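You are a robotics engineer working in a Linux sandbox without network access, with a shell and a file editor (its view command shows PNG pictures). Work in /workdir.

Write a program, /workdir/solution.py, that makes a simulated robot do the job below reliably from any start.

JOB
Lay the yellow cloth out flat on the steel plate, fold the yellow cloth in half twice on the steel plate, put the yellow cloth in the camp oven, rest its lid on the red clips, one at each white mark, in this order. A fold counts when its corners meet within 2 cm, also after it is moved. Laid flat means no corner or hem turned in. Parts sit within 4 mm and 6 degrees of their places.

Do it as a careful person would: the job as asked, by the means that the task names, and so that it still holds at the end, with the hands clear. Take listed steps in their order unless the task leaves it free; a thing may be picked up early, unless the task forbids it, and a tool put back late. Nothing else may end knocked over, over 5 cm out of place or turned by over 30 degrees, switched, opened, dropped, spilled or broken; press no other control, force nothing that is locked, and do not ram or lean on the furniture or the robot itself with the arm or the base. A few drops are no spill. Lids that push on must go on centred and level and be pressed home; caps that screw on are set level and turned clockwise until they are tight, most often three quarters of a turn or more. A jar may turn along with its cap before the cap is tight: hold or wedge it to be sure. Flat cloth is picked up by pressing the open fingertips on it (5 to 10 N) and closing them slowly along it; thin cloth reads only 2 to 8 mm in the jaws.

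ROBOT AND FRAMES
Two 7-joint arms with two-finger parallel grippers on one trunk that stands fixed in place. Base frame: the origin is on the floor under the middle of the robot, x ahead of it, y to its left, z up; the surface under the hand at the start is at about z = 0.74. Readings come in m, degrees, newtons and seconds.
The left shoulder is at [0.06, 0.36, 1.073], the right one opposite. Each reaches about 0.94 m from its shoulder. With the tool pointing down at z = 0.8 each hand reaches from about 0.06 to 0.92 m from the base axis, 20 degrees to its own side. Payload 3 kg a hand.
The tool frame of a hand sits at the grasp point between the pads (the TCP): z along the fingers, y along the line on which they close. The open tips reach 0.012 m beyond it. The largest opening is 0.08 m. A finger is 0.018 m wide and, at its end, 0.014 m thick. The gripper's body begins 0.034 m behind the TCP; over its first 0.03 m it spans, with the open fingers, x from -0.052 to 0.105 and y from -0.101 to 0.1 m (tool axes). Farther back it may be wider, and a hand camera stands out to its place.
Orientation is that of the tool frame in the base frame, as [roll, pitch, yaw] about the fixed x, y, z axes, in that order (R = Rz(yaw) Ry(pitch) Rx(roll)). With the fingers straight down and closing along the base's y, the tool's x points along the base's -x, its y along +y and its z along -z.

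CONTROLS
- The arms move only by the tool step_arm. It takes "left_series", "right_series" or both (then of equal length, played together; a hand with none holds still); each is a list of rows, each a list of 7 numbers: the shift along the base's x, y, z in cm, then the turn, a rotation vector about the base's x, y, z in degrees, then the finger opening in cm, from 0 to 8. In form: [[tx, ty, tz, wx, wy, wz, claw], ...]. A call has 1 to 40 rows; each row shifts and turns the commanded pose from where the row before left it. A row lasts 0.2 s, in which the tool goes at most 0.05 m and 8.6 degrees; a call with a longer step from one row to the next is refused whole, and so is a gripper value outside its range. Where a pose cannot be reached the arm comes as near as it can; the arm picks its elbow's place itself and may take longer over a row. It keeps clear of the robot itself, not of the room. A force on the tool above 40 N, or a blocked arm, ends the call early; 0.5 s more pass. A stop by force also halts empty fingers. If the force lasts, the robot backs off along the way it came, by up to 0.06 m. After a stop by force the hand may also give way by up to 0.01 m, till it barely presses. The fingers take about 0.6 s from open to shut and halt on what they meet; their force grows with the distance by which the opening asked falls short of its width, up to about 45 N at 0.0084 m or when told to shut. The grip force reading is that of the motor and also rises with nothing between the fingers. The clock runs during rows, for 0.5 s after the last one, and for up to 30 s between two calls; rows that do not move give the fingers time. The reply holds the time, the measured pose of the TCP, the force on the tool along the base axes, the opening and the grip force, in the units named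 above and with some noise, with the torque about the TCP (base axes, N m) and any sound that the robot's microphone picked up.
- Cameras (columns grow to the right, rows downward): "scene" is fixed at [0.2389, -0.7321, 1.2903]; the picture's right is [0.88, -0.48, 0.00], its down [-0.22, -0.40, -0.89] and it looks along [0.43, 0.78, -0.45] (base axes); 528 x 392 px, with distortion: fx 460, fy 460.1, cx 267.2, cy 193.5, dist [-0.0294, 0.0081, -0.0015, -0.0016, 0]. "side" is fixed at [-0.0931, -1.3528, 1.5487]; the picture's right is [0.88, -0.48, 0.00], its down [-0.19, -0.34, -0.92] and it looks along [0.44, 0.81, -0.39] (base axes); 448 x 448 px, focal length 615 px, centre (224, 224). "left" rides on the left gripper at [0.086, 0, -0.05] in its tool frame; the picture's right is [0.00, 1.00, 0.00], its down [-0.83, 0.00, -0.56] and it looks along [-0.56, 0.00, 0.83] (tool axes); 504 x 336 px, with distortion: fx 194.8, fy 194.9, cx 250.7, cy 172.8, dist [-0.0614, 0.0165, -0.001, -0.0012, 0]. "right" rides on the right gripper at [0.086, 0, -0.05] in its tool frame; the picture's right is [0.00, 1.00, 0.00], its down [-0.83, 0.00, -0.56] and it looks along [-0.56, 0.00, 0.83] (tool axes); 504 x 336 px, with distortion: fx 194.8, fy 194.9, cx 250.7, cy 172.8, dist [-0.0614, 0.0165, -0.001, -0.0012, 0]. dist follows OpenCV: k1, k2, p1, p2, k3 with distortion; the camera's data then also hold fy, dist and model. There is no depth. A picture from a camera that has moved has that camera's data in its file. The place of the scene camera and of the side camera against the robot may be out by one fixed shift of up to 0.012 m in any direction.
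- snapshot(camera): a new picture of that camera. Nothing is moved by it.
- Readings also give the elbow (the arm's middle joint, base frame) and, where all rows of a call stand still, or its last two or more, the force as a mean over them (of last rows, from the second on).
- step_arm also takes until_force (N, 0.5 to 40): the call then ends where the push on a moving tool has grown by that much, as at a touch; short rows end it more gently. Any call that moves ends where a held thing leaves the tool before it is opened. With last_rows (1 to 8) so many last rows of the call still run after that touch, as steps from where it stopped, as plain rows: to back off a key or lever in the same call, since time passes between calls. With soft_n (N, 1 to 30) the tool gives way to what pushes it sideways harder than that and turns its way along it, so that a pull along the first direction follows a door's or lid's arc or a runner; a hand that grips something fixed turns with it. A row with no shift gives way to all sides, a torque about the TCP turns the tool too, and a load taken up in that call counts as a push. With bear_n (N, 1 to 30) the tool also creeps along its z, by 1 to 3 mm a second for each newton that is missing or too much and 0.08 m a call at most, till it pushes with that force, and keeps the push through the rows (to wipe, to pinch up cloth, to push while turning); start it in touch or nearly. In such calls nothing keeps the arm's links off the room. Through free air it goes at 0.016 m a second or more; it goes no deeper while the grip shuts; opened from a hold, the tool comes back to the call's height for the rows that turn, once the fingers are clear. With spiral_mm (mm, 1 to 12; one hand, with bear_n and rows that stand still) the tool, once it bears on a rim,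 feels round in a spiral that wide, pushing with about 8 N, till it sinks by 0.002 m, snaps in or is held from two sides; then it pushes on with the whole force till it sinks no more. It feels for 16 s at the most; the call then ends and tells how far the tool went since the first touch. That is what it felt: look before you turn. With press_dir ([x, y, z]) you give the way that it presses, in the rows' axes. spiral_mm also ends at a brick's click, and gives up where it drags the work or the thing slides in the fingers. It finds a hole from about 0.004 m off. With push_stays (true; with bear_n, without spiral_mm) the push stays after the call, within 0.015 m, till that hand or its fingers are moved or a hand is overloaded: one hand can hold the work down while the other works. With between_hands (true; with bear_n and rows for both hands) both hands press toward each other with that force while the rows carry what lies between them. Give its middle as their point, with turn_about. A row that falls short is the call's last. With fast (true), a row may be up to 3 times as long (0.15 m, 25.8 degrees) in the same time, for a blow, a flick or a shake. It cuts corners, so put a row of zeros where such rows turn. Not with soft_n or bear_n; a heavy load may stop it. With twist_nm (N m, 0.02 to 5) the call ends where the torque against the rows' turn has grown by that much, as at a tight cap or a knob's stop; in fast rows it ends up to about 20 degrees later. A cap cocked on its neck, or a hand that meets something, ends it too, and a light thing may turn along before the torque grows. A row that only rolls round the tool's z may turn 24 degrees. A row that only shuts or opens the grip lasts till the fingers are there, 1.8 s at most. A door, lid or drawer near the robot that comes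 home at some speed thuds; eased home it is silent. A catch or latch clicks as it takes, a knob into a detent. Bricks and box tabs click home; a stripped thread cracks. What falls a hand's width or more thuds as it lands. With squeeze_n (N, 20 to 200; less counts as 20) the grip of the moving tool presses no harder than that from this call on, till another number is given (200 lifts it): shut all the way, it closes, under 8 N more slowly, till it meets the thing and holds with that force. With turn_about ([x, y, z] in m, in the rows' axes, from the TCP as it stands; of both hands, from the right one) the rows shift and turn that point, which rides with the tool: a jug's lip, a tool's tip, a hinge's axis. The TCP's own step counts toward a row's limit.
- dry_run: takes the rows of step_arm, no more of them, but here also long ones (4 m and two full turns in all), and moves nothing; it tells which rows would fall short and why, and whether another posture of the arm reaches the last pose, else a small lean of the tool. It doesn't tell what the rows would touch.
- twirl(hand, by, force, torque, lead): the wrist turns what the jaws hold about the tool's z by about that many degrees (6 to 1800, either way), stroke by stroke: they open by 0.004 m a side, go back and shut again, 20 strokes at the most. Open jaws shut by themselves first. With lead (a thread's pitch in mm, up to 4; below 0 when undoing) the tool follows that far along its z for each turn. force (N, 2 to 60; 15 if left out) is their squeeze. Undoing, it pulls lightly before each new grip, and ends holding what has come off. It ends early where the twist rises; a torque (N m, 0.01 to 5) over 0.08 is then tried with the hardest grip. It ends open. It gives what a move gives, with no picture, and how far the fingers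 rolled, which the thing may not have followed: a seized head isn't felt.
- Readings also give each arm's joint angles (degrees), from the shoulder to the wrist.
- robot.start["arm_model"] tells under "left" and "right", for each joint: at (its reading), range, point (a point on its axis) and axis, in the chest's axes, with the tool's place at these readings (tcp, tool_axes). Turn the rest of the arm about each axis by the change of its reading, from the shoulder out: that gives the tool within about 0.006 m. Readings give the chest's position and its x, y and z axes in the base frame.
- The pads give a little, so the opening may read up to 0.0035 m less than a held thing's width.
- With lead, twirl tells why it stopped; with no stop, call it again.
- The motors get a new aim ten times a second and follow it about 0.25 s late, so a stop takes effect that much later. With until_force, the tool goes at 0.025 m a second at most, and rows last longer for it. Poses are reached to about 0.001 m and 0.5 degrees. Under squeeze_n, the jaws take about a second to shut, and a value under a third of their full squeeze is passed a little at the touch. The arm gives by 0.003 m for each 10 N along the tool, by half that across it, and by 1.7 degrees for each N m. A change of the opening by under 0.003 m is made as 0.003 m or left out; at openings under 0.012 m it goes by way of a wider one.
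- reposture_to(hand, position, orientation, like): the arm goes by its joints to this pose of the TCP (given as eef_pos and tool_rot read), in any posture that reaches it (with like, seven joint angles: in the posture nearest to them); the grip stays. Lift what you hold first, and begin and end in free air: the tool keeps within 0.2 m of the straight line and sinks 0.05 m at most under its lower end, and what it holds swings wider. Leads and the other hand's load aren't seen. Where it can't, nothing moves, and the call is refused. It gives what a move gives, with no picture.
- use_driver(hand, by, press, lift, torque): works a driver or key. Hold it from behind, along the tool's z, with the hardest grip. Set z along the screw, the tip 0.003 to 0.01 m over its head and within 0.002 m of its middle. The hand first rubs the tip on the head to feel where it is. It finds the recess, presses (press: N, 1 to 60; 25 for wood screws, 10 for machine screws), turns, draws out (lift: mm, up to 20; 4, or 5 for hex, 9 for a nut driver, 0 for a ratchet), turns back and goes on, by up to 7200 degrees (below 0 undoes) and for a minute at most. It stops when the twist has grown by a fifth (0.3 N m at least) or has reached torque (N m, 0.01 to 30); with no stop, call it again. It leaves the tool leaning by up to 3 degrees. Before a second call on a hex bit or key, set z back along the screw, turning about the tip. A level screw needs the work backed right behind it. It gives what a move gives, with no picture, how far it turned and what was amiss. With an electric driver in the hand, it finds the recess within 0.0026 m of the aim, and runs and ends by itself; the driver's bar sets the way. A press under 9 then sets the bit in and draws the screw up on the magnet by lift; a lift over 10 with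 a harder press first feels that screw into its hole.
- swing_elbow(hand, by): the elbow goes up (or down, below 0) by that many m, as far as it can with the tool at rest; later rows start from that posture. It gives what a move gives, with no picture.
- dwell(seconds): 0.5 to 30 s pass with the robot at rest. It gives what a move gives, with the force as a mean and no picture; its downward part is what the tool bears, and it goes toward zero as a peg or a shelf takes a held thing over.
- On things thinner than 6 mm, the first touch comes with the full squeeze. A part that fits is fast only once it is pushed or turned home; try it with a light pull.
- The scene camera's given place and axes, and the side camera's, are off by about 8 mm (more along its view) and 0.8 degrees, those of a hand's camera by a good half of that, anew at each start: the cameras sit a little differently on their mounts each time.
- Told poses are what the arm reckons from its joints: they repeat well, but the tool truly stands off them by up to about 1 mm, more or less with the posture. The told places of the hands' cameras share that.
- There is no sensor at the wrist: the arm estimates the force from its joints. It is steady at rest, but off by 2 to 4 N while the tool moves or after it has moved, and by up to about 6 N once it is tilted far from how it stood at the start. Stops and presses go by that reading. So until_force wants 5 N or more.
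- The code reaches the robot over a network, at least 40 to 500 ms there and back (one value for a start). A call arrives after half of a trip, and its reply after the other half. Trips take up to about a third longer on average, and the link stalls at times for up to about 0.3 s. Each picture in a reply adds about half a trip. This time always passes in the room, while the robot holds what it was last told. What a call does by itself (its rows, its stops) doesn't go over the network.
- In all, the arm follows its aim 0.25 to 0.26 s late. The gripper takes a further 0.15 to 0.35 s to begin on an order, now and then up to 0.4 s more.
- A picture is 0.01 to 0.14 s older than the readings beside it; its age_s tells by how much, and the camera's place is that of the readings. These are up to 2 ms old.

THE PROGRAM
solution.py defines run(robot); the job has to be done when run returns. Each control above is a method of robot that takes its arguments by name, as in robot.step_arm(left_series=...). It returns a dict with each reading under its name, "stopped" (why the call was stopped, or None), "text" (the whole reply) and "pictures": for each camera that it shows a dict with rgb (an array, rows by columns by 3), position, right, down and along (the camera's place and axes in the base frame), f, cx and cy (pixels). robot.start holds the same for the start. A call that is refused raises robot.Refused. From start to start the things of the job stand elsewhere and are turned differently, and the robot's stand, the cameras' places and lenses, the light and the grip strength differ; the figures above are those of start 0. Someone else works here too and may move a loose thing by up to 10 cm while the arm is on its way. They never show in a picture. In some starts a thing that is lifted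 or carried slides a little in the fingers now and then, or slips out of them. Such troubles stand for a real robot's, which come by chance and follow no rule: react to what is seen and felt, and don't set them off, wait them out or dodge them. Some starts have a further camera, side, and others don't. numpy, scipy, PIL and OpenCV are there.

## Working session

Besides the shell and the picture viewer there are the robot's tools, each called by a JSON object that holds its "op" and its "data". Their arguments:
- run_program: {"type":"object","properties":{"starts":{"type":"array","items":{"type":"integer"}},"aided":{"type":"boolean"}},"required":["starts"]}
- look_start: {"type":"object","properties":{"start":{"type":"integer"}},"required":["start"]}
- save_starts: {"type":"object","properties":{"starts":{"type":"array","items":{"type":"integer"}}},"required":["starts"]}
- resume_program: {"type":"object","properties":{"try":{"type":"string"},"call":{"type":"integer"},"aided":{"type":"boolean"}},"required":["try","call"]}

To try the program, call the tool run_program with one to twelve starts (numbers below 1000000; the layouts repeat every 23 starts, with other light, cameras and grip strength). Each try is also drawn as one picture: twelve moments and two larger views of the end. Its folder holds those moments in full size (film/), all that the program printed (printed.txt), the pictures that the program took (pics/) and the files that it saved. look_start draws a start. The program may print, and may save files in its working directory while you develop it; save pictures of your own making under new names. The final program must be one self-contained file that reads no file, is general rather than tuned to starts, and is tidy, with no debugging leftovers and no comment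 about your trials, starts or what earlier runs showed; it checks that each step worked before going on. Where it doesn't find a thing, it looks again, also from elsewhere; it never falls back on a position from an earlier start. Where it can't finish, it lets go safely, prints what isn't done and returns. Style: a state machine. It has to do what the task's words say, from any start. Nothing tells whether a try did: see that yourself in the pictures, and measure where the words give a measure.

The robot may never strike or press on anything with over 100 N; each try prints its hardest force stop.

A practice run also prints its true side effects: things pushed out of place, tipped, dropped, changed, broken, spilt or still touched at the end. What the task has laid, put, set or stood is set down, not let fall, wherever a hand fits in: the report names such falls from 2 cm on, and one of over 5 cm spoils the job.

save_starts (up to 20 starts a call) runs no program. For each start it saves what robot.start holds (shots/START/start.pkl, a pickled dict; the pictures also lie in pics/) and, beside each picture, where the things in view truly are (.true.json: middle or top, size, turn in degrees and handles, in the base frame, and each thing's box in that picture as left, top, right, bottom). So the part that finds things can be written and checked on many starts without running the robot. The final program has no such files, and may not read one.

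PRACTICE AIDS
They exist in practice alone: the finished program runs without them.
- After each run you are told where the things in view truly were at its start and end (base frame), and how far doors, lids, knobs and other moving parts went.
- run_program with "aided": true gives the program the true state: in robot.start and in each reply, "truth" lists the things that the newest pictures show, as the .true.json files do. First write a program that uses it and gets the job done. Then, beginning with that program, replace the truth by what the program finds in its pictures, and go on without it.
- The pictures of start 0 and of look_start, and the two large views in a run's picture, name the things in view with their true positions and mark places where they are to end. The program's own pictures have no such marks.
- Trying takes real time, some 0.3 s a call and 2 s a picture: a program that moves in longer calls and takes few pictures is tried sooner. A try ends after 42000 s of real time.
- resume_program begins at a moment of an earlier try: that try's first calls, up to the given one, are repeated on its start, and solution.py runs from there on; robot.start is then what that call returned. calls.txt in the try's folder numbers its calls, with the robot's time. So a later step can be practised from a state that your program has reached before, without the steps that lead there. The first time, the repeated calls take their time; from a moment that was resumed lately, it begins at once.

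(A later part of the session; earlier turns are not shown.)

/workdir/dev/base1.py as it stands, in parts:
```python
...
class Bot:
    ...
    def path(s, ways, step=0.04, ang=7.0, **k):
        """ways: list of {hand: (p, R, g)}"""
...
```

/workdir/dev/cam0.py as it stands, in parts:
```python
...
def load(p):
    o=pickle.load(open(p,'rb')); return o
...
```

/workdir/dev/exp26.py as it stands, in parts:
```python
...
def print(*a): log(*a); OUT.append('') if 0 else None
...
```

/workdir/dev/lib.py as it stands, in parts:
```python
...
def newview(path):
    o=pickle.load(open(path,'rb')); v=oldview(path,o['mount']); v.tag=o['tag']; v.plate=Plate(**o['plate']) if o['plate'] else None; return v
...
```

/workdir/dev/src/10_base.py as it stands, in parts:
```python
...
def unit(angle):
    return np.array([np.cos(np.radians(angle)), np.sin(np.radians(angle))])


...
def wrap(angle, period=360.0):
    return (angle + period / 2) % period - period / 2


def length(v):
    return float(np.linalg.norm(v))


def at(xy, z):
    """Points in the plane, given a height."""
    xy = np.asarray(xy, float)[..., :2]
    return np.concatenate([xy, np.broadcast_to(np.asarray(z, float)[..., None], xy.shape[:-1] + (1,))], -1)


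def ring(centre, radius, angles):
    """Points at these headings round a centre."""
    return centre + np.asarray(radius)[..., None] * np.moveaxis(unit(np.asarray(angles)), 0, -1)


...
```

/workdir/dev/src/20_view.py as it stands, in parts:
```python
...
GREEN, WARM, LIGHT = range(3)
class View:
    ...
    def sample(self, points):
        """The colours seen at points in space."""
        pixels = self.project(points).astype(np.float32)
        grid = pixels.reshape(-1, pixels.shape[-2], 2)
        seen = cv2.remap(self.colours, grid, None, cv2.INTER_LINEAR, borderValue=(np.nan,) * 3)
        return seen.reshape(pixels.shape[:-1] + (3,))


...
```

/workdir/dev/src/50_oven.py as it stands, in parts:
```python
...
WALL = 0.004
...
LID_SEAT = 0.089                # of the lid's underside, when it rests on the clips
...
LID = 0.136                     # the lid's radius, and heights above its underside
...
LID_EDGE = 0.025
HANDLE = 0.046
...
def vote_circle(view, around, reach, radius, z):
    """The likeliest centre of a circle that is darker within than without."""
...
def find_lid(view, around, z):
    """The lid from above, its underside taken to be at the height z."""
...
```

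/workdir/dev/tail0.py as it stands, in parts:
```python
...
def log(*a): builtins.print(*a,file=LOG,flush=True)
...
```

View /workdir/runs/144_start308/film.png

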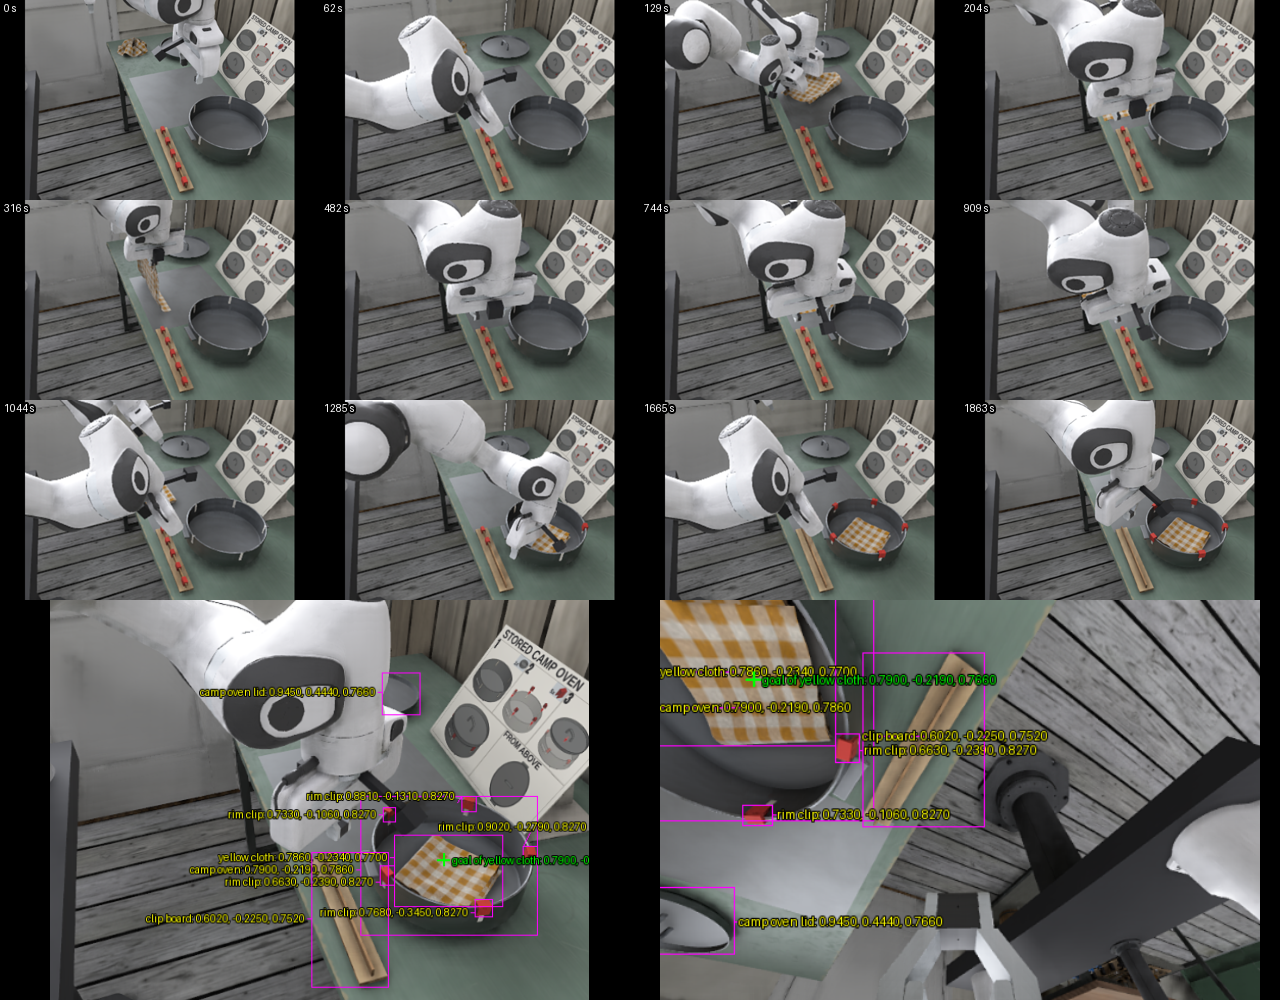

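```bash
cd /workdir/runs; n=$(grep -n "fetch_lid" 144_start308/log.txt | head -1 | cut -d: -f1); sed -n "$((n-6)),$((n+75))p" 144_start308/log.txt | cut -c1-170; cat /workdir/dev/src/50_oven.py
```

```text
look 99 check_clips right 1608.4 (770 -324 780)(767 -323 774)(768 -327 767)(754 -317 777) 0.27 0.785
rim 240.0 0.85 -0.0002
  1610.1 r(563 -277 992) q101/-76/27 y180 w80.1 F(-1 0 0)  
  1612.3 l(709 390 992) q-20/30/7 y-179 w79.6 F(0 -1 0)  
  1615.7 l(794 435 921) q20/-24/13 y-180 w79.6 F(0 -1 0)  
  1616.7 l(794 434 919) q20/-24/13 y-180 w79.6 F(-0 -0 2)  
look 100 fetch_lid left 1616.7 (770 -324 780)(767 -323 774)(768 -327 767)(754 -317 777) 0.27 0.785
  1618.3 l(847 442 922) q20/-24/20 y-180 w79.6 F(-0 -1 1)  
look 101 fetch_lid left 1618.3 (770 -324 780)(767 -323 774)(768 -327 767)(754 -317 777) 0.27 0.785
rim 229.0 0.4803 0.0001
  1620.0 l(756 432 979) q27/-21/15 y-180 w79.6 F(1 -1 2)  
  1624.0 l(701 258 990) q25/-34/15 y-181 w79.6 F(1 0 2)  
  1627.9 l(665 554 920) q64/-75/23 y-180 w79.6 F(-0 -1 1)  
  1629.0 l(664 554 921) q65/-74/24 y-180 w79.6 F(-0 -1 1)  
look 102 fetch_lid left 1629.0 (770 -324 780)(767 -323 774)(768 -327 767)(754 -317 777) 0.27 0.785
  1630.7 l(644 609 921) q66/-71/24 y-180 w79.6 F(1 -0 2)  
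look 103 fetch_lid left 1630.7 (770 -324 780)(767 -323 774)(768 -327 767)(754 -317 777) 0.27 0.785
  1632.1 l(689 613 920) q64/-69/27 y-180 w79.6 F(-1 -1 1)  
look 104 fetch_lid left 1632.1 (770 -324 780)(767 -323 774)(768 -327 767)(754 -317 777) 0.27 0.785
rim 123.0 0.4472 -0.0016
  1633.5 l(689 613 980) q71/-62/32 y-180 w79.6 F(0 0 1)  
  1638.1 l(834 234 920) q8/-25/20 y-180 w79.6 F(0 -1 1)  
  1639.4 l(835 234 920) q7/-25/20 y-180 w79.6 F(-1 0 0)  
look 105 fetch_lid left 1639.4 (770 -324 780)(767 -323 774)(768 -327 767)(754 -317 777) 0.27 0.785
  1641.3 l(850 346 921) q13/-22/18 y-180 w79.6 F(1 -1 2)  
look 106 fetch_lid left 1641.3 (770 -324 780)(767 -323 774)(768 -327 767)(754 -317 777) 0.27 0.785
  1643.0 l(848 431 920) q17/-18/19 y-180 w79.6 F(0 0 2)  
look 107 fetch_lid left 1643.0 (770 -324 780)(767 -323 774)(768 -327 767)(754 -317 777) 0.27 0.785
rim 222.0 0.3964 -0.0003
  1644.7 l(757 423 980) q22/-16/15 y-180 w79.6 F(1 -2 3)  
  1647.2 l(702 258 989) q26/-35/15 y-181 w79.6 F(-1 0 2)  
  1650.4 l(634 285 920) q65/-88/25 y-180 w79.6 F(1 -1 2)  
  1651.5 l(635 284 920) q66/-87/25 y-180 w79.6 F(1 -0 3)  
look 108 fetch_lid left 1651.5 (770 -324 780)(767 -323 774)(768 -327 767)(754 -317 777) 0.27 0.785
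  1653.4 l(641 402 921) q64/-83/20 y-180 w79.6 F(-0 -1 -0)  
look 109 fetch_lid left 1653.4 (770 -324 780)(767 -323 774)(768 -327 767)(754 -317 777) 0.27 0.785
  1655.0 l(708 407 980) q69/-70/30 y-180 w79.6 F(0 -0 1)  
  1658.3 l(702 258 989) q25/-35/15 y-181 w79.6 F(0 -1 2)  
  1662.3 l(548 524 921) q73/-81/13 y-180 w79.6 F(2 -1 1)  
  1663.3 l(549 525 920) q73/-81/13 y-180 w79.6 F(1 -1 2)  
look 110 fetch_lid left 1663.3 (770 -324 780)(767 -323 774)(768 -327 767)(754 -317 777) 0.27 0.785
rim 81.0 0.4198 -0.0006
  1665.1 l(675 567 980) q73/-65/31 y-180 w79.6 F(-0 -1 0)  
  1668.9 l(702 258 990) q25/-36/15 y-181 w79.6 F(0 -1 1)  
  1673.2 l(715 85 922) q58/-84/44 y-180 w79.6 F(2 -2 1)  
  1675.1 l(714 84 921) q58/-84/43 y-180 w79.6 F(0 -1 2)  
look 111 fetch_lid left 1675.1 (770 -324 780)(767 -323 774)(768 -327 767)(754 -317 777) 0.27 0.785
  1677.0 l(750 218 920) q58/-82/37 y-180 w79.6 F(0 -2 2)  
look 112 fetch_lid left 1677.0 (770 -324 780)(767 -323 774)(768 -327 767)(754 -317 777) 0.27 0.785
  1679.2 l(849 311 920) q56/-75/40 y-180 w79.6 F(-0 -0 3)  
look 113 fetch_lid left 1679.2 (770 -324 780)(767 -323 774)(768 -327 767)(754 -317 777) 0.27 0.785
rim 209.0 0.4019 -0.0005
  1680.3 l(849 311 932) q57/-74/40 y-180 w79.6 F(-0 -0 -0)  
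  1682.4 l(564 384 992) q100/-72/23 y-180 w79.6 F(2 -1 -1)  
  1684.7 r(701 -254 992) q69/-72/34 y180 w80.1 F(-1 0 2)  
  1689.1 r(793 -266 920) q5/-24/14 y180 w80.1 F(-0 -0 -0)  
  1690.2 r(795 -265 921) q5/-24/14 y180 w80.1 F(0 -0 0)  
look 114 fetch_lid right 1690.2 (770 -324 780)(767 -323 774)(768 -327 767)(754 -317 777) 0.27 0.785
  1692.1 r(748 -162 920) q-1/-30/13 y180 w80.1 F(-0 0 0)  
look 115 fetch_lid right 1692.1 (770 -324 780)(767 -323 774)(768 -327 767)(754 -317 777) 0.27 0.785
  1694.1 r(758 -276 920) q4/-26/9 y180 w80.1 F(-0 0 0)  
look 116 fetch_lid right 1694.1 (770 -324 780)(767 -323 774)(768 -327 767)(754 -317 777) 0.27 0.785
rim 114.0 0.5614 -0.0022
  1695.7 r(738 -219 988) q6/-25/17 y180 w80.1 F(-1 0 -1)  
look 117 rest_lid right 1695.7 (770 -324 780)(767 -323 774)(768 -327 767)(754 -317 777) 0.27 0.785
rim 227.0 0.8414 -0.0002
  1697.7 r(752 -160 920) q-0/-30/14 y180 w80.1 F(-0 -1 -0)  
look 118 rest_lid right 1697.7 (770 -324 780)(767 -323 774)(768 -327 767)(754 -317 777) 0.27 0.785
  1699.6 r(758 -276 921) q6/-27/10 y180 w80.1 F(-1 1 -1)  
look 119 rest_lid right 1699.6 (770 -324 780)(767 -323 774)(768 -327 767)(754 -317 777) 0.27 0.785
  1701.4 r(752 -159 920) q-1/-30/14 y180 w80.1 F(-0 -1 1)  
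look 120 rest_lid right 1701.4 (770 -324 780)(767 -323 774)(768 -327 767)(754 -317 777) 0.27 0.785
rim 84.0 0.6548 -0.0016
Traceback (most recent call last):
  File "solution.py", line 1750, in run
    state = state()
  File "solution.py", line 2197, in rest_lid
    lid = self.fitter.see_lid('right', self.lid_place, self.plate.z)
  File "solution.py", line 1388, in see_lid
    return find_lid(*self.see_round(hand, around, LID - WALL, z + LID_EDGE), z)
  File "solution.py", line 769, in find_lid
    raise Trouble('the handle of the lid is not in sight')
# ---------------------------------------------------------------- the oven, its clips and its lid

RIM = 0.128                     # radius of the middle of the oven's wall
WALL = 0.004
MARK = 0.034                    # how far a white mark runs down the wall
RIM_TOP = 0.092                 # heights above the table
LUG_TOP = 0.07
RAIL_TOP = 0.025
BOARD_TOP = 0.008
OVEN_FLOOR = 0.026
LID_SEAT = 0.089                # of the lid's underside, when it rests on the clips
CLIP = np.array([0.020, 0.013])
CLIP_BACK = 0.005               # how far a clip stands above what it sits on
CLIP_LEG = 0.015                # and how far it reaches below
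CLIP_SLOT = 0.005
LID = 0.136                     # the lid's radius, and heights above its underside
LID_TOP = 0.010
LID_EDGE = 0.025
HANDLE = 0.046


@dataclass
class Oven:
    centre: np.ndarray
    yaw: float                  # heading of the white mark at right angles to the lugs; the lid's handle belongs along it

    @property
    def marks(self):
        return self.yaw + 72.0 * np.arange(5)


@dataclass
class Clip:
    place: np.ndarray
    yaw: float                  # of its length
    size: np.ndarray


@dataclass
class Lid:
    centre: np.ndarray
    yaw: float                  # of its handle
    z: float                    # of its underside


def vote_circle(view, around, reach, radius, z):
    """The likeliest centre of a circle that is darker within than without."""
    step = 0.002
    plan = Plan(view, around, reach + radius + 0.01, z, step)
    slope = np.nan_to_num(np.dstack(np.gradient(cv2.GaussianBlur(plan.colours[..., LIGHT], (5, 5), 0.9))[::-1]))
    slope /= np.maximum(np.linalg.norm(slope, axis=2, keepdims=True), 0.06)
    ticks = np.arange(-int(radius / step) - 3, int(radius / step) + 4) * step
    spokes = np.dstack(np.meshgrid(ticks, ticks))
    radii = np.maximum(np.linalg.norm(spokes, axis=2, keepdims=True), step)
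    band = np.exp(-((radii - radius) / 0.002) ** 2)
    kernel = np.float32(spokes / radii * band / band.sum())
    score = sum(cv2.filter2D(slope[..., k], -1, kernel[..., k], borderType=cv2.BORDER_CONSTANT) for k in (0, 1))
    score[np.linalg.norm(plan.xy - around, axis=2) > reach] = -1
    return plan.xy[np.unravel_index(np.argmax(score), score.shape)]


def find_rim(view, around, reach, radius, z):
    """Centre and radius of a round edge, where a dark inner wall meets its light top; None if there is none."""
    centre = vote_circle(view, around, reach, radius, z)
    angles, offsets = np.arange(0, 360, 1.5), np.arange(-0.005, 0.0051, 0.00025)
    light = view.sample(at(ring(centre, radius + offsets, angles[:, None]), z))[..., LIGHT]
    rise = ndimage.gaussian_filter1d(np.exp(light), 3, axis=1, order=1)
    good = np.isfinite(rise).all(1) & (np.nan_to_num(rise).max(1) > 0.005)
    rise = rise[good]
    peak = np.maximum(rise - 0.6 * rise.max(1, keepdims=True), 0) * (np.abs(offsets - offsets[np.argmax(rise, 1), None]) < 0.002)
    points = ring(centre, radius + peak @ offsets / peak.sum(1), angles[good])
    if len(points) < 50:
        return None

    def gaps(x):
        return np.linalg.norm(points - x[:2], axis=1) - x[2]

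    x = least_squares(gaps, np.r_[centre, radius], loss='cauchy', f_scale=0.0007).x
    LOGRIM(len(points), np.mean(np.abs(gaps(x)) < 0.0015), x[2] - radius)
    return (x[:2], x[2]) if np.mean(np.abs(gaps(x)) < 0.0015) > 0.55 and abs(x[2] - radius) < 0.005 else None


def find_marks(view, centre, top):
    """Headings of the five white marks, from their lower ends inside the wall."""
    angles = np.arange(0, 360, 0.25)
    depths = np.linspace(MARK - 0.012, MARK - 0.003, 6)
    light = np.mean([view.sample(at(ring(centre, RIM - WALL / 2, angles), top - depth))[:, LIGHT] for depth in depths], 0)
    light[unit(angles).T @ (view.place[:2] - centre) > RIM - 0.025] = np.nan
    flanks = np.maximum(np.roll(light, 18), np.roll(light, -18))
    stripe = ndimage.uniform_filter1d(np.nan_to_num(np.clip(light - flanks, 0, 1)), 15, mode='wrap').reshape(5, -1)
    best = np.argmax(stripe.sum(0))
    if (stripe[:, best] > 0.15).sum() < 2:
        raise Trouble('the white marks are not in sight')
    return Oven(centre, angles[best]).marks


def find_oven(view, around, z, yaw=None):
    """The oven from above. A lug tells which mark is which, unless a rough yaw is given."""
    rim = find_rim(view, around, 0.16, RIM - WALL / 2, z + RIM_TOP)
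    if rim is None:
        raise Trouble('the oven is not in sight')
    centre = rim[0]
    marks = find_marks(view, centre, z + RIM_TOP)
    if yaw is not None:
        return Oven(centre, min(marks, key=lambda mark: abs(wrap(mark - yaw))))

    def lug(angle):
        if unit(angle) @ (view.place[:2] - centre) < 0.03:
            return 0.0
        spots = ring(centre, RIM + 0.015, angle + np.array([[-8, -4, 0, 4, 8], [15, 16, 17, 18, 19], [-15, -16, -17, -18, -19]]))
        on, *beside = view.sample(at(spots, z + LUG_TOP)).mean(1) * (4, 0, 1)
        return np.nan_to_num(min(length(on - other) for other in beside))

    lugs = [max(lug(mark - 90), lug(mark + 90)) for mark in marks]
    LOGRIM('lug', *sorted(lugs)[-2:])
    if max(lugs) < 0.15:
        raise Trouble('no lug of the oven is in sight')
    return Oven(centre, marks[np.argmax(lugs)])


def spot_mark(view, around, mark, top):
    """The middle of the rim at a mark, from a camera just inside the wall, which sees the mark as a small patch."""
    step, middle = 0.0002, top - MARK / 2
    ticks = np.arange(-75, 76) * step
    grid = around + ticks[:, None, None] * unit(mark) + ticks[:, None] * unit(mark + 90)
    light = np.nan_to_num(view.sample(at(grid, middle))[..., LIGHT])
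    deep = abs((around - view.place[:2]) @ unit(mark)) * MARK / (view.place[2] - middle)
    patch, flank = (ndimage.uniform_filter(light, (2 * int(deep / step / 2) + 1, wide)) for wide in (39, 13))
    patch = ndimage.gaussian_filter(patch - (np.roll(flank, 30, 1) + np.roll(flank, -30, 1)) / 2, 2)[40:-40, 40:-40]
    best = np.unravel_index(np.argmax(patch), patch.shape)
    LOGRIM('patch', patch[best])
    if patch[best] < 0.15:
        raise Trouble('the white mark is not where it was')
    return grid[40:-40, 40:-40][best] + (WALL / 2 + 0.0002) * unit(mark)


def red(plan):
    return (plan.colours[..., GREEN] < -0.36) & (plan.colours[..., WARM] > 0.5)


def find_clips(view, around, reach, z):
    """The red things whose tops are at the height z, the nearest to around first."""
    plan = Plan(view, around, reach, z, 0.00025 if reach < 0.05 else 0.001)
    labels, count = ndimage.label(red(plan))
    clips = []
    for k in range(count):
        points = plan.xy[labels == k + 1]
        if 0.3 < len(points) * plan.step ** 2 / CLIP.prod() < 4:
            middle, along = fit_line(points)
            size = np.sqrt(12) * np.std((points - middle) @ np.array([along, [-along[1], along[0]]]).T, axis=0)
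            yaw = heading(along) if size[0] > 1.25 * size[1] else cv2.minAreaRect(np.float32(1000 * points))[2]
            clips.append(Clip(middle, yaw, size))
    return sorted(clips, key=lambda clip: length(clip.place - around))


def find_rail_clips(view, around, z):
    """The clips that have the wood of their board on both sides."""
    def on_board(clip):
        sides = clip.place + np.outer((-0.016, 0.016), unit(clip.yaw + 90))
        return (view.sample(at(sides, z + BOARD_TOP))[:, WARM] > 0.25).all()

    return list(filter(on_board, find_clips(view, around, 0.6, z + RAIL_TOP + CLIP_BACK)))


def clip_attitude(views, clip, z):
    """How a clip lies on a flat top: its axes across and toward its open side, chosen so that its outline fits the views."""
    plans = [Plan(view, clip.place, 0.04, z + 0.008, 0.00025) for view in views]
    half = (CLIP_BACK + CLIP_LEG) / 2
    blocks = [box_corners((-CLIP[0] / 2, CLIP[0] / 2), y, z) for y, z in (
        ((-CLIP[1] / 2, CLIP[1] / 2), (-half, CLIP_BACK - half)),
        ((-CLIP[1] / 2, -CLIP_SLOT / 2), (-half, half)), ((CLIP_SLOT / 2, CLIP[1] / 2), (-half, half)))]

    def misfit(axes):
        corners = np.array(blocks) @ np.array([np.cross(*axes), *axes])
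        corners += at(clip.place, z - corners[..., 2].min())
        total = 0.0
        for view, plan in zip(views, plans):
            seen, drawn = np.float32(red(plan)), np.zeros(plan.xy.shape[:2], np.float32)
            for block in corners:
                cells = (view.drop((block - view.place) @ view.axes, plan.z) - plan.origin) / plan.step
                cv2.fillConvexPoly(drawn, cv2.convexHull(np.int32(np.round(cells))), 1)
            drawn = ndimage.shift(drawn, np.subtract(ndimage.center_of_mass(seen), ndimage.center_of_mass(drawn)), order=1)
            total += np.sum(cv2.GaussianBlur(drawn - seen, (0, 0), 4) ** 2)
        return total

    ways = [at(unit(clip.yaw), 0), at(unit(clip.yaw + 90), 0), UP]
    attitudes = [(across, sign * mouth) for across, mouth in permutations(ways, 2) for sign in (1, -1)]
    LOGATT(attitudes, [misfit(a) for a in attitudes])
    return min(attitudes, key=misfit)


def find_lid(view, around, z):
    """The lid from above, its underside taken to be at the height z."""
    rim = find_rim(view, around, 0.17, LID - WALL, z + LID_EDGE)
    if rim is None:
        raise Trouble('the lid is not in sight')
    ticks = np.arange(-0.02, 0.0201, 0.0005)

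    def bar(yaw):
        grid = rim[0] + 0.5 * ticks[:, None, None] * unit(yaw + 90) + ticks[:, None] * unit(yaw)
        return np.nansum(np.diff(view.sample(at(grid, z + HANDLE))[..., LIGHT].mean(1)) ** 2)

    yaws = np.arange(-90.0, 90)
    bars = ndimage.gaussian_filter1d([bar(yaw) for yaw in yaws], 1.5, mode='wrap')
    if bars.max() <= 5 * np.median(bars):
        raise Trouble('the handle of the lid is not in sight')
    return Lid(rim[0], yaws[np.argmax(bars)], z)
```

```bash
cd /workdir/dev; cat hv.py lib.py; python3 hv.py 144_308 2 100 101 107 113 full; cat src/20_view.py
```

```text
# hv.py run_start cols n...  : crops of hand pictures round the fingers
import sys,pickle,cv2,numpy as np
r=sys.argv[1].replace('_','_start'); cols=int(sys.argv[2]); ims=[]
full='full' in sys.argv
for n in sys.argv[3:]:
    if n=='full': continue
    o=pickle.load(open('/workdir/runs/%s/v%03d.pkl'%(r,int(n)),'rb')); h,c=list(o['pictures'].items())[0]
    im=c['rgb'][:,:,::-1]; im=im.copy() if full else cv2.resize(im[170:336,120:380],None,fx=1.15,fy=1.15); cv2.putText(im,n+h[0],(3,14),0,0.5,(0,0,255)); ims.append(im)
while len(ims)%cols: ims.append(ims[0]*0)
cv2.imwrite('/tmp/c.png',np.vstack([np.hstack(ims[i:i+cols]) for i in range(0,len(ims),cols)]))
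import glob, pickle, json, sys
exec(''.join(open(f).read() for f in sorted(glob.glob('/workdir/dev/src/*.py'))))
def LOGRIM(*a): pass
def oldview(path, mount=np.zeros(6)):
    o=pickle.load(open(path,'rb')); h,c=list(o['pictures'].items())[0]; s=o['state']
    v=View(c,np.array(s[h+'_eef_pos']),Rotation.from_euler('xyz',s[h+'_tool_rot'],degrees=True).as_matrix(),s[h+'_grip_width'],mount,np.array([0.1,0,4.5]))
    v.rgb=c['rgb']; v.truth=o.get('truth',[]); v.hand=h; v.tcp=np.array(s[h+'_eef_pos']); v.R=Rotation.from_euler('xyz',s[h+'_tool_rot'],degrees=True).as_matrix(); return v
def rgbplan(v,plan):
    px=v.project(at(plan.xy,plan.z)).astype('f4'); return cv2.remap(v.rgb[:,:,::-1],px,None,cv2.INTER_CUBIC)
def tile(ims,cols,path='/tmp/c.png'):
    h=max(i.shape[0] for i in ims); w=max(i.shape[1] for i in ims); out=[]
    for i in ims:
        o=np.zeros((h,w,3),np.uint8); o[:i.shape[0],:i.shape[1]]=i; out.append(o)
    while len(out)%cols: out.append(out[0]*0)
    cv2.imwrite(path,np.vstack([np.hstack(out[i:i+cols]) for i in range(0,len(out),cols)]))

def draw_cloth(v,c,label=''):
    im=rgbplan(v,c.plan).copy(); P=lambda p:tuple(np.round((np.asarray(p)[:2]-c.plan.origin)/c.plan.step).astype(int).tolist())
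    for p in c.outline[::2]: im[P(p)[1],P(p)[0]]=(255,255,0)
    H=c.hems(1 if 'heap' in label else 2)
    for h in H:
        cv2.line(im,P(h.start),P(h.end),(0,0,255) if h.shade>0 else (255,0,255),2)
        if h.leg_at_start: cv2.circle(im,P(h.start),5,(0,255,0),2)
    for t in getattr(v,'truth',[]):
        if t['name']=='yellow cloth':
            for p in t['own_corners']: cv2.circle(im,P(p),3,(255,0,0),-1)
    im=np.ascontiguousarray(im.transpose(1,0,2)[::-1,::-1])
    cv2.putText(im,'%s %.2f %s'%(label,c.area/CLOTH**2,'' if c.whole else 'cut'),(4,14),0,0.5,(0,255,255))
    cv2.putText(im,' '.join('%.0f'%(h.span*1000) for h in H),(4,32),0,0.5,(0,255,255))
    return im

def newview(path):
    o=pickle.load(open(path,'rb')); v=oldview(path,o['mount']); v.tag=o['tag']; v.plate=Plate(**o['plate']) if o['plate'] else None; return v
_dc=draw_cloth
def draw_cloth(v,c,label=''):
    im=_dc(v,c,label); n=im.shape[0]-1
    g=max(c.hem_grips(),key=lambda g:g.worth-0.0004*abs(wrap(g.yaw)),default=None)
    if g and 'heap' not in label:
        for p,o in zip(g.points,g.corners):
            q=(p-c.plan.origin)/c.plan.step; cv2.drawMarker(im,(int(n-q[1]),int(n-q[0])),(0,160,0) if o else (0,0,0),cv2.MARKER_TILTED_CROSS,12,3)
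    return im
# ---------------------------------------------------------------- pictures

GREEN, WARM, LIGHT = range(3)


class View:
    """A hand camera's picture, as log colours against those of the table top.

    The channels are GREEN (green over red and blue), WARM (red over blue) and LIGHT. Pixels
    that show the hand itself are NaN. Where little of the table shows, its colour is the one given.
    """

    def __init__(self, picture, tcp, axes, opening, mount, table=None):
        self.told_place = np.array(picture['position'], float)
        self.told_axes = np.array([picture['right'], picture['down'], picture['along']], float).T
        self.focal = np.array([picture['f'], picture.get('fy', picture['f'])], float)
        self.centre = np.array([picture['cx'], picture['cy']], float)
        self.dist = np.array(picture.get('dist', np.zeros(5)), float)
        self.remount(mount)
        r, g, b = np.moveaxis(np.log(picture['rgb'].astype(np.float32) + 4), 2, 0)
        self.colours = np.dstack([g - (r + b) / 2, r - b, (r + g + b) / 3])
        self.colours[self._hand_mask(tcp, axes, opening)] = np.nan
        self.table = self._table_colour(table)
        self.colours -= self.table

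    def remount(self, mount):
        """Correct the told camera pose by a shift and a turn in the camera's own axes."""
        self.place = self.told_place + self.told_axes @ mount[:3]
        self.axes = self.told_axes @ Rotation.from_rotvec(mount[3:], degrees=True).as_matrix()

    def _hand_mask(self, tcp, axes, opening):
        mask = np.zeros(self.colours.shape[:2], np.uint8)
        for side in (-1, 1):
            span = side * (opening / 2 + np.array([-0.004, 0.021]))
            finger = box_corners((-0.013, 0.013), span, (-0.036, TIP + 0.003))
            cv2.fillConvexPoly(mask, cv2.convexHull(self.project(tcp + finger @ axes.T).astype(np.int32)), 1)
        mask[int(self.project(tcp + axes @ [0.036, 0, -0.027])[1]):] = 1
        return mask > 0

    def _table_colour(self, last):
        smooth = cv2.blur(self.colours, (5, 5)).reshape(-1, 3)
        green = smooth[(smooth[:, GREEN] > 0.07) & (np.abs(smooth[:, WARM]) < 0.22) & (smooth[:, LIGHT] > 3.6)]
        if len(green) < 6000 and last is not None:
            return last
        if len(green) < 1500:
            raise Trouble('the table top is not in the picture')
        rough = np.median(green, axis=0)
        return np.median(green[np.abs(green[:, WARM] - rough[WARM]) < 0.05], axis=0)

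    def project(self, points):
        q = (np.asarray(points, float) - self.place) @ self.axes
        depth = np.maximum(q[..., 2], 1e-3)
        x, y = q[..., 0] / depth, q[..., 1] / depth
        r2 = np.minimum(x * x + y * y, 4.0)
        k1, k2, p1, p2, k3 = self.dist
        gain = 1 + r2 * (k1 + r2 * (k2 + r2 * k3))
        flat = np.stack([x * gain + 2 * p1 * x * y + p2 * (r2 + 2 * x * x),
                         y * gain + 2 * p2 * x * y + p1 * (r2 + 2 * y * y)], -1)
        return np.clip(flat * self.focal + self.centre, -3000, 3000)

    def rays(self, pixels):
        """Lines of sight in the camera's own axes."""
        flat = (np.asarray(pixels, float).reshape(-1, 1, 2) - self.centre) / self.focal
        stop = (cv2.TERM_CRITERIA_COUNT, 30, 0)
        return at(cv2.undistortPointsIter(flat, np.eye(3), self.dist, None, None, stop)[:, 0], 1.0)

    def drop(self, rays, z):
        """Where lines of sight meet the height z."""
        ways = rays @ self.axes.T
        return (self.place + ways * ((z - self.place[2]) / ways[:, 2])[:, None])[:, :2]

    def sample(self, points):
        """The colours seen at points in space."""
        pixels = self.project(points).astype(np.float32)
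        grid = pixels.reshape(-1, pixels.shape[-2], 2)
        seen = cv2.remap(self.colours, grid, None, cv2.INTER_LINEAR, borderValue=(np.nan,) * 3)
        return seen.reshape(pixels.shape[:-1] + (3,))


class Plan:
    """A view redrawn as a square map of one height; rows run along y, columns along x."""

    def __init__(self, view, centre, reach, z, step):
        self.step, self.z = step, z
        self.origin = np.asarray(centre, float)[:2] - reach
        ticks = np.arange(int(2 * reach / step) + 1)
        self.xy = self.points(np.dstack(np.meshgrid(ticks, ticks)))
        self.colours = view.sample(at(self.xy, z))

    def points(self, cells):
        return self.origin + self.step * np.asarray(cells, float)

    def read(self, layer, points):
        """The values of a layer of this map at points."""
        cells = (np.asarray(points) - self.origin) / self.step
        return ndimage.map_coordinates(layer.astype(np.float32), [cells[..., 1], cells[..., 0]], order=1)


def find_step(view, points, normals, z, reach, level):
    """Trace an edge: near each point, where level(colours) passes from below 0 to above 0 along the normal.

    Returns the places found and which of the points they belong to.
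    """
    offsets = np.arange(-reach - 0.004, reach + 0.0041, 0.0005)
    levels = level(view.sample(at(points[:, None] + normals[..., None, :] * offsets[:, None], z)))
    levels = np.clip(levels, -1, 1)
    span = 8
    sums = np.cumsum(np.nan_to_num(levels), 1) / span
    after, before = sums[:, 2 * span:] - sums[:, span:-span], sums[:, span:-span] - sums[:, :-2 * span]
    best = np.argmax(after - before, 1)
    rows = np.arange(len(points))
    window = levels[rows[:, None], best[:, None] + np.arange(1, 2 * span + 1)]
    good = (window[:, :3].mean(1) < -0.5) & (window[:, -3:].mean(1) > 0.5) & np.isfinite(window).all(1)
    low, high = window[:, :3].mean(1, keepdims=True), window[:, -3:].mean(1, keepdims=True)
    share = ((window - low) / np.maximum(high - low, 1e-3)).mean(1)
    shift = offsets[best] + 0.00025 + 0.008 * (1 - share)
    return (points + normals * shift[:, None])[good], good
```

View /tmp/c.png

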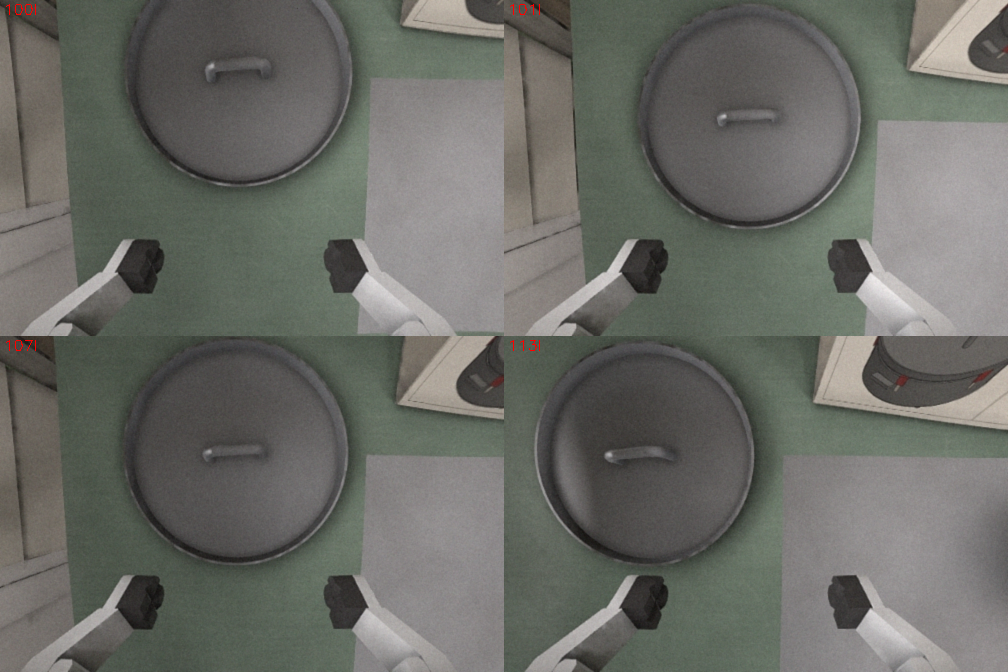

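```bash
cd /workdir/dev; cat > t_lid.py <<'EOF'
from lib import *
import re,os
rows=[]
for f in sorted(glob.glob('/workdir/runs/1[2-4]?_start*/log.txt')):
    for l in open(f):
        m=re.match(r'look (\d+) (fetch_lid|rest_lid|check_lid|rescue_lid)',l)
        if m:
            p=os.path.dirname(f)+'/v%03d.pkl'%int(m.group(1))
            if os.path.exists(p): rows.append(p)
print(len(rows))
keep=[]
for p in rows:
    o=pickle.load(open(p,'rb'))
    t=[t for t in o['truth'] if t['name']=='camp oven lid']
    if not t or not o['plate']: continue
    v=newview(p); t=t[0]; c=np.array(t['centre'])
    d=length(v.place[:2]-c[:2])
    if d<0.12 and v.place[2]-c[2]<0.3: keep.append(p)
print(len(keep)); pickle.dump(keep,open('/tmp/lidviews.pkl','wb'))
EOF
python3 t_lid.py; ls /workdir/runs | sed 's/_start.*//' | sort | uniq -c | tail -32 | tr '\n' ' '
```

```text
201
103
      1 113       1 114       1 115       1 116       1 117       1 118       1 119       1 120       1 121       1 122       1 123      12 124      12 125       1 126       1 127       1 128       1 129       1 130       1 131       1 132       1 133      12 134       1 135       1 136       1 137       1 138       1 139       1 140       1 141       1 142       1 143      12 144 
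```

```bash
cd /workdir/dev; cat > t_lid2.py <<'EOF'
from lib import *
keep=pickle.load(open('/tmp/lidviews.pkl','rb'))
R=[]
def LOGRIM(*a): R[:]=a
for p in keep:
    v=newview(p); t=[t for t in v.truth if t['name']=='camp oven lid'][0]; c=np.array(t['centre'])
    z=v.plate.z+(LID_SEAT if c[2]>0.8 else 0)
    R[:]=[0,0,0]
    try:
        L=find_lid(v,c[:2]+[0.005,-0.004],z); s='%5.1f %5.1f yaw %.1f'%(*1000*(L.centre-c[:2]),wrap(L.yaw-t['yaw'],180))
    except Trouble as e: s=str(e)
    print(p[14:-4],v.tag[:5],v.hand[0],'%.0f'%(1000*length(v.place[:2]-c[:2])),'%d %.2f %.1f'%(R[0],R[1],1000*R[2]),s)
EOF
python3 t_lid2.py | sort -k6 -n | awk 'NR<=30 || NR%6==0'
```

```text
134_start200/v064 fetch l 95 0 0.00 0.0   1.5   0.4 yaw 0.0
134_start200/v065 fetch l 41 0 0.00 0.0   1.3   0.3 yaw 0.0
134_start200/v068 fetch l 98 0 0.00 0.0   0.5   1.1 yaw 1.0
134_start200/v069 fetch l 37 0 0.00 0.0   0.3   0.9 yaw 1.0
134_start200/v070 fetch l 6 0 0.00 0.0   1.3   0.7 yaw 0.0
134_start200/v072 rest_ r 1 0 0.00 0.0  -1.8   0.6 yaw 0.0
134_start200/v073 check r 2 0 0.00 0.0  -2.3   1.3 yaw 0.0
134_start201/v072 fetch l 111 0 0.00 0.0  -1.7  -1.2 yaw 1.0
134_start201/v073 fetch l 59 0 0.00 0.0  -1.4  -1.2 yaw 0.0
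134_start201/v074 fetch l 2 0 0.00 0.0  -1.0  -0.8 yaw 0.0
134_start201/v076 rest_ r 6 0 0.00 0.0  -0.1   1.2 yaw 0.0
134_start201/v077 check r 6 0 0.00 0.0   0.5  -0.1 yaw 1.0
134_start202/v067 fetch l 91 0 0.00 0.0  -0.2  -0.7 yaw 0.0
134_start202/v068 fetch l 39 0 0.00 0.0  -0.2  -0.6 yaw 1.0
134_start203/v061 fetch l 75 0 0.00 0.0 the lid is not in sight
134_start203/v062 fetch l 21 0 0.00 0.0   0.7  -0.8 yaw 1.0
134_start203/v063 fetch l 4 0 0.00 0.0   0.5  -1.0 yaw -1.0
134_start203/v065 rest_ r 1 0 0.00 0.0  -1.8  -0.2 yaw 0.0
134_start203/v066 check r 0 0 0.00 0.0  -1.7   0.5 yaw 0.0
134_start204/v064 fetch l 84 0 0.00 0.0  -0.9   0.4 yaw 0.0
134_start204/v065 fetch l 32 0 0.00 0.0  -0.8   0.5 yaw 0.0
134_start204/v066 fetch l 5 0 0.00 0.0   0.1   0.6 yaw 0.0
134_start204/v068 rest_ r 6 0 0.00 0.0  -1.5   2.2 yaw 0.0
134_start204/v069 check r 4 0 0.00 0.0   0.1   2.8 yaw 0.0
134_start207/v062 fetch l 101 0 0.00 0.0  -0.7   0.8 yaw -1.0
134_start207/v063 fetch l 50 0 0.00 0.0  -0.6   0.9 yaw -1.0
134_start207/v064 fetch l 3 0 0.00 0.0  -0.4   0.2 yaw -1.0
134_start207/v066 rest_ r 7 0 0.00 0.0  -1.0  -0.0 yaw 0.0
134_start207/v067 check r 5 0 0.00 0.0  -0.3  -0.8 yaw 0.0
134_start208/v093 fetch l 98 0 0.00 0.0  -0.3  -0.7 yaw 1.0
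134_start208/v102 check r 8 0 0.00 0.0   0.5  -1.0 yaw 1.0
134_start211/v072 fetch l 78 0 0.00 0.0 the lid is not in sight
144_start304/v059 fetch l 95 0 0.00 0.0 the lid is not in sight
144_start305/v178 fetch l 43 0 0.00 0.0  -0.7  -1.6 yaw 0.0
144_start306/v079 fetch l 1 0 0.00 0.0  -0.0  -0.4 yaw 0.0
144_start307/v062 rest_ r 2 0 0.00 0.0  -0.2   0.1 yaw 0.0
144_start309/v061 fetch l 79 0 0.00 0.0  -0.4   0.1 yaw 0.0
144_start310/v067 fetch l 30 0 0.00 0.0  -1.0  -1.8 yaw -1.0
144_start311/v070 fetch l 0 0 0.00 0.0  -1.3  -1.1 yaw 0.0
144_start313/v061 fetch l 38 0 0.00 0.0   1.0   0.7 yaw 0.0
144_start314/v061 fetch l 2 0 0.00 0.0  -0.7  -1.8 yaw 0.0
144_start315/v064 rest_ r 5 0 0.00 0.0   0.3   0.3 yaw 0.0
```

```bash
cd /workdir/dev; cat > t_lid2.py <<'EOF'
import lib
from lib import *
keep=pickle.load(open('/tmp/lidviews.pkl','rb'))
def rim2(view, around, reach, radius, z, hold):
    centre = vote_circle(view, around, reach, radius, z)
    angles, offsets = np.arange(0, 360, 1.5), np.arange(-0.005, 0.0051, 0.00025)
    light = view.sample(at(ring(centre, radius + offsets, angles[:, None]), z))[..., LIGHT]
    rise = ndimage.gaussian_filter1d(np.exp(light), 3, axis=1, order=1)
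    good = np.isfinite(rise).all(1) & (np.nan_to_num(rise).max(1) > 0.005)
    rise = rise[good]
    peak = np.maximum(rise - 0.6 * rise.max(1, keepdims=True), 0) * (np.abs(offsets - offsets[np.argmax(rise, 1), None]) < 0.002)
    points = ring(centre, radius + peak @ offsets / peak.sum(1), angles[good])
    def gaps(x): return np.linalg.norm(points - x[:2], axis=1) - x[2]
    x = least_squares(gaps, np.r_[centre, radius], loss='cauchy', f_scale=0.0007).x
    return centre,x,len(points),np.sum(np.abs(gaps(x)) < 0.0015)
def handle(view,c,z):
    ticks = np.arange(-0.02, 0.0201, 0.0005)
    def bar(yaw):
        grid = c + 0.5 * ticks[:, None, None] * unit(yaw + 90) + ticks[:, None] * unit(yaw)
        return np.nansum(np.diff(view.sample(at(grid, z + HANDLE))[..., LIGHT].mean(1)) ** 2)
    yaws = np.arange(-90.0, 90)
    bars = ndimage.gaussian_filter1d([bar(yaw) for yaw in yaws], 1.5, mode='wrap')
    return bars.max()/np.median(bars),bars.max()
for p in keep:
    v=newview(p); t=[t for t in v.truth if t['name']=='camp oven lid'][0]; c=np.array(t['centre'])
    z=v.plate.z+(LID_SEAT if c[2]>0.8 else 0)
    c0,x,n,k=rim2(v,c[:2]+[0.005,-0.004],0.17,LID-WALL,z+LID_EDGE,0)
    print('%.2f'%(k/n),p[14:-4],v.tag[:5],v.hand[0],'%.0f'%(1000*length(v.place[:2]-c[:2])),n,k,'r%.1f'%(1000*(x[2]-LID+WALL)),'vote',np.round(1000*(c0-c[:2]),1),'fit',np.round(1000*(x[:2]-c[:2]),1),'h %.0f %.3f'%handle(v,x[:2],z))
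for n in (116,120,135,136):
    v=newview('/workdir/runs/144_start308/v%03d.pkl'%n); z=v.plate.z+(LID_SEAT if n>130 else 0)
    c0,x,m,k=rim2(v,v.place[:2],0.17,LID-WALL,z+LID_EDGE,0); print('FALSE',n,m,k,'h %.0f %.3f'%handle(v,x[:2],z))
EOF
python3 t_lid2.py | sort -n | awk 'NR<=26 || NR%8==0'
```

```text
FALSE 116 118 60 h 14 0.036
FALSE 120 86 50 h 3 0.008
FALSE 135 131 71 h 8 0.015
FALSE 136 128 69 h 9 0.015
0.39 144_start308/v107 fetch l 54 223 87 r-0.2 vote [-13.   2.] fit [-12.6   1.5] h 34 0.011
0.41 134_start211/v078 fetch l 110 210 87 r0.2 vote [-9. -8.] fit [-9.8 -5.9] h 40 0.011
0.45 134_start203/v061 fetch l 75 236 106 r0.4 vote [-9. -4.] fit [-8.  -3.1] h 59 0.013
0.45 144_start304/v059 fetch l 95 178 80 r-1.6 vote [-15.  -2.] fit [-13.8  -2.8] h 102 0.021
0.45 144_start308/v100 fetch l 104 169 76 r-0.8 vote [-19.  -0.] fit [-18.    1.1] h 40 0.013
0.47 134_start211/v072 fetch l 78 201 95 r-0.7 vote [-13.   4.] fit [-11.3   3.7] h 44 0.013
0.47 134_start211/v073 fetch l 24 209 99 r-0.0 vote [-5.  8.] fit [-5.6  8. ] h 16 0.006
0.48 144_start308/v101 fetch l 52 226 109 r0.1 vote [-9.  6.] fit [-9.7  6. ] h 23 0.010
0.48 144_start310/v066 fetch l 82 225 108 r1.0 vote [-13.  -2.] fit [-11.3  -1.4] h 51 0.011
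0.49 144_start308/v106 fetch l 112 207 102 r-1.4 vote [-11. -10.] fit [-11.6  -9.1] h 28 0.009
0.51 134_start211/v082 fetch l 119 164 84 r-1.3 vote [-17.  -0.] fit [-15.4   0.4] h 83 0.019
0.51 134_start211/v084 fetch l 119 165 84 r-1.7 vote [-17.  -0.] fit [-15.8   0.8] h 68 0.016
0.67 134_start211/v079 fetch l 24 218 146 r0.8 vote [-3. -0.] fit [-0.5 -0.6] h 33 0.006
0.74 134_start208/v094 fetch l 47 225 166 r0.9 vote [-3. -2.] fit [-0.3 -1.1] h 35 0.004
0.74 144_start304/v060 fetch l 44 218 162 r0.7 vote [-3. -0.] fit [-1.   0.1] h 55 0.015
0.77 134_start202/v068 fetch l 39 222 172 r0.2 vote [-1. -2.] fit [-0.2 -0.6] h 28 0.009
0.77 144_start305/v178 fetch l 43 222 170 r-0.2 vote [-3. -2.] fit [-0.7 -1.6] h 24 0.006
0.79 134_start200/v068 fetch l 98 208 165 r1.2 vote [-1.  2.] fit [0.5 1.1] h 88 0.028
0.79 144_start304/v061 fetch l 2 200 157 r0.8 vote [-3. -2.] fit [-0.7 -0.7] h 25 0.009
0.80 144_start313/v061 fetch l 38 215 172 r0.6 vote [-1.  2.] fit [1.  0.7] h 59 0.013
0.83 134_start202/v067 fetch l 91 173 144 r0.3 vote [-1. -2.] fit [-0.2 -0.7] h 102 0.024
0.83 144_start309/v062 fetch l 26 218 180 r1.1 vote [-3.  2.] fit [-0.6  0.5] h 30 0.015
0.89 144_start305/v179 fetch l 1 191 170 r0.1 vote [-3. -2.] fit [-0.6 -1.7] h 65 0.014
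0.93 134_start208/v093 fetch l 98 164 153 r1.1 vote [-1. -2.] fit [-0.3 -0.7] h 123 0.015
0.96 134_start204/v065 fetch l 32 214 205 r-0.1 vote [-1.  2.] fit [-0.8  0.5] h 146 0.012
0.98 134_start209/v066 fetch l 3 184 180 r-0.4 vote [-3. -0.] fit [-0.8 -0.9] h 127 0.014
0.99 134_start207/v063 fetch l 50 202 199 r0.7 vote [-1.  2.] fit [-0.6  0.9] h 202 0.016
1.00 134_start200/v072 rest_ r 1 220 220 r1.5 vote [-1.  2.] fit [-1.8  0.6] h 150 0.023
1.00 134_start204/v068 rest_ r 6 210 210 r-0.6 vote [-1.  4.] fit [-1.5  2.2] h 212 0.014
1.00 144_start306/v079 fetch l 1 207 207 r0.8 vote [-1. -0.] fit [-0.  -0.4] h 242 0.022
1.00 144_start309/v066 check r 2 209 209 r1.0 vote [-1. -0.] fit [-0.2 -0.9] h 100 0.018
1.00 144_start314/v061 fetch l 2 212 212 r0.8 vote [-1. -2.] fit [-0.7 -1.8] h 178 0.045
```

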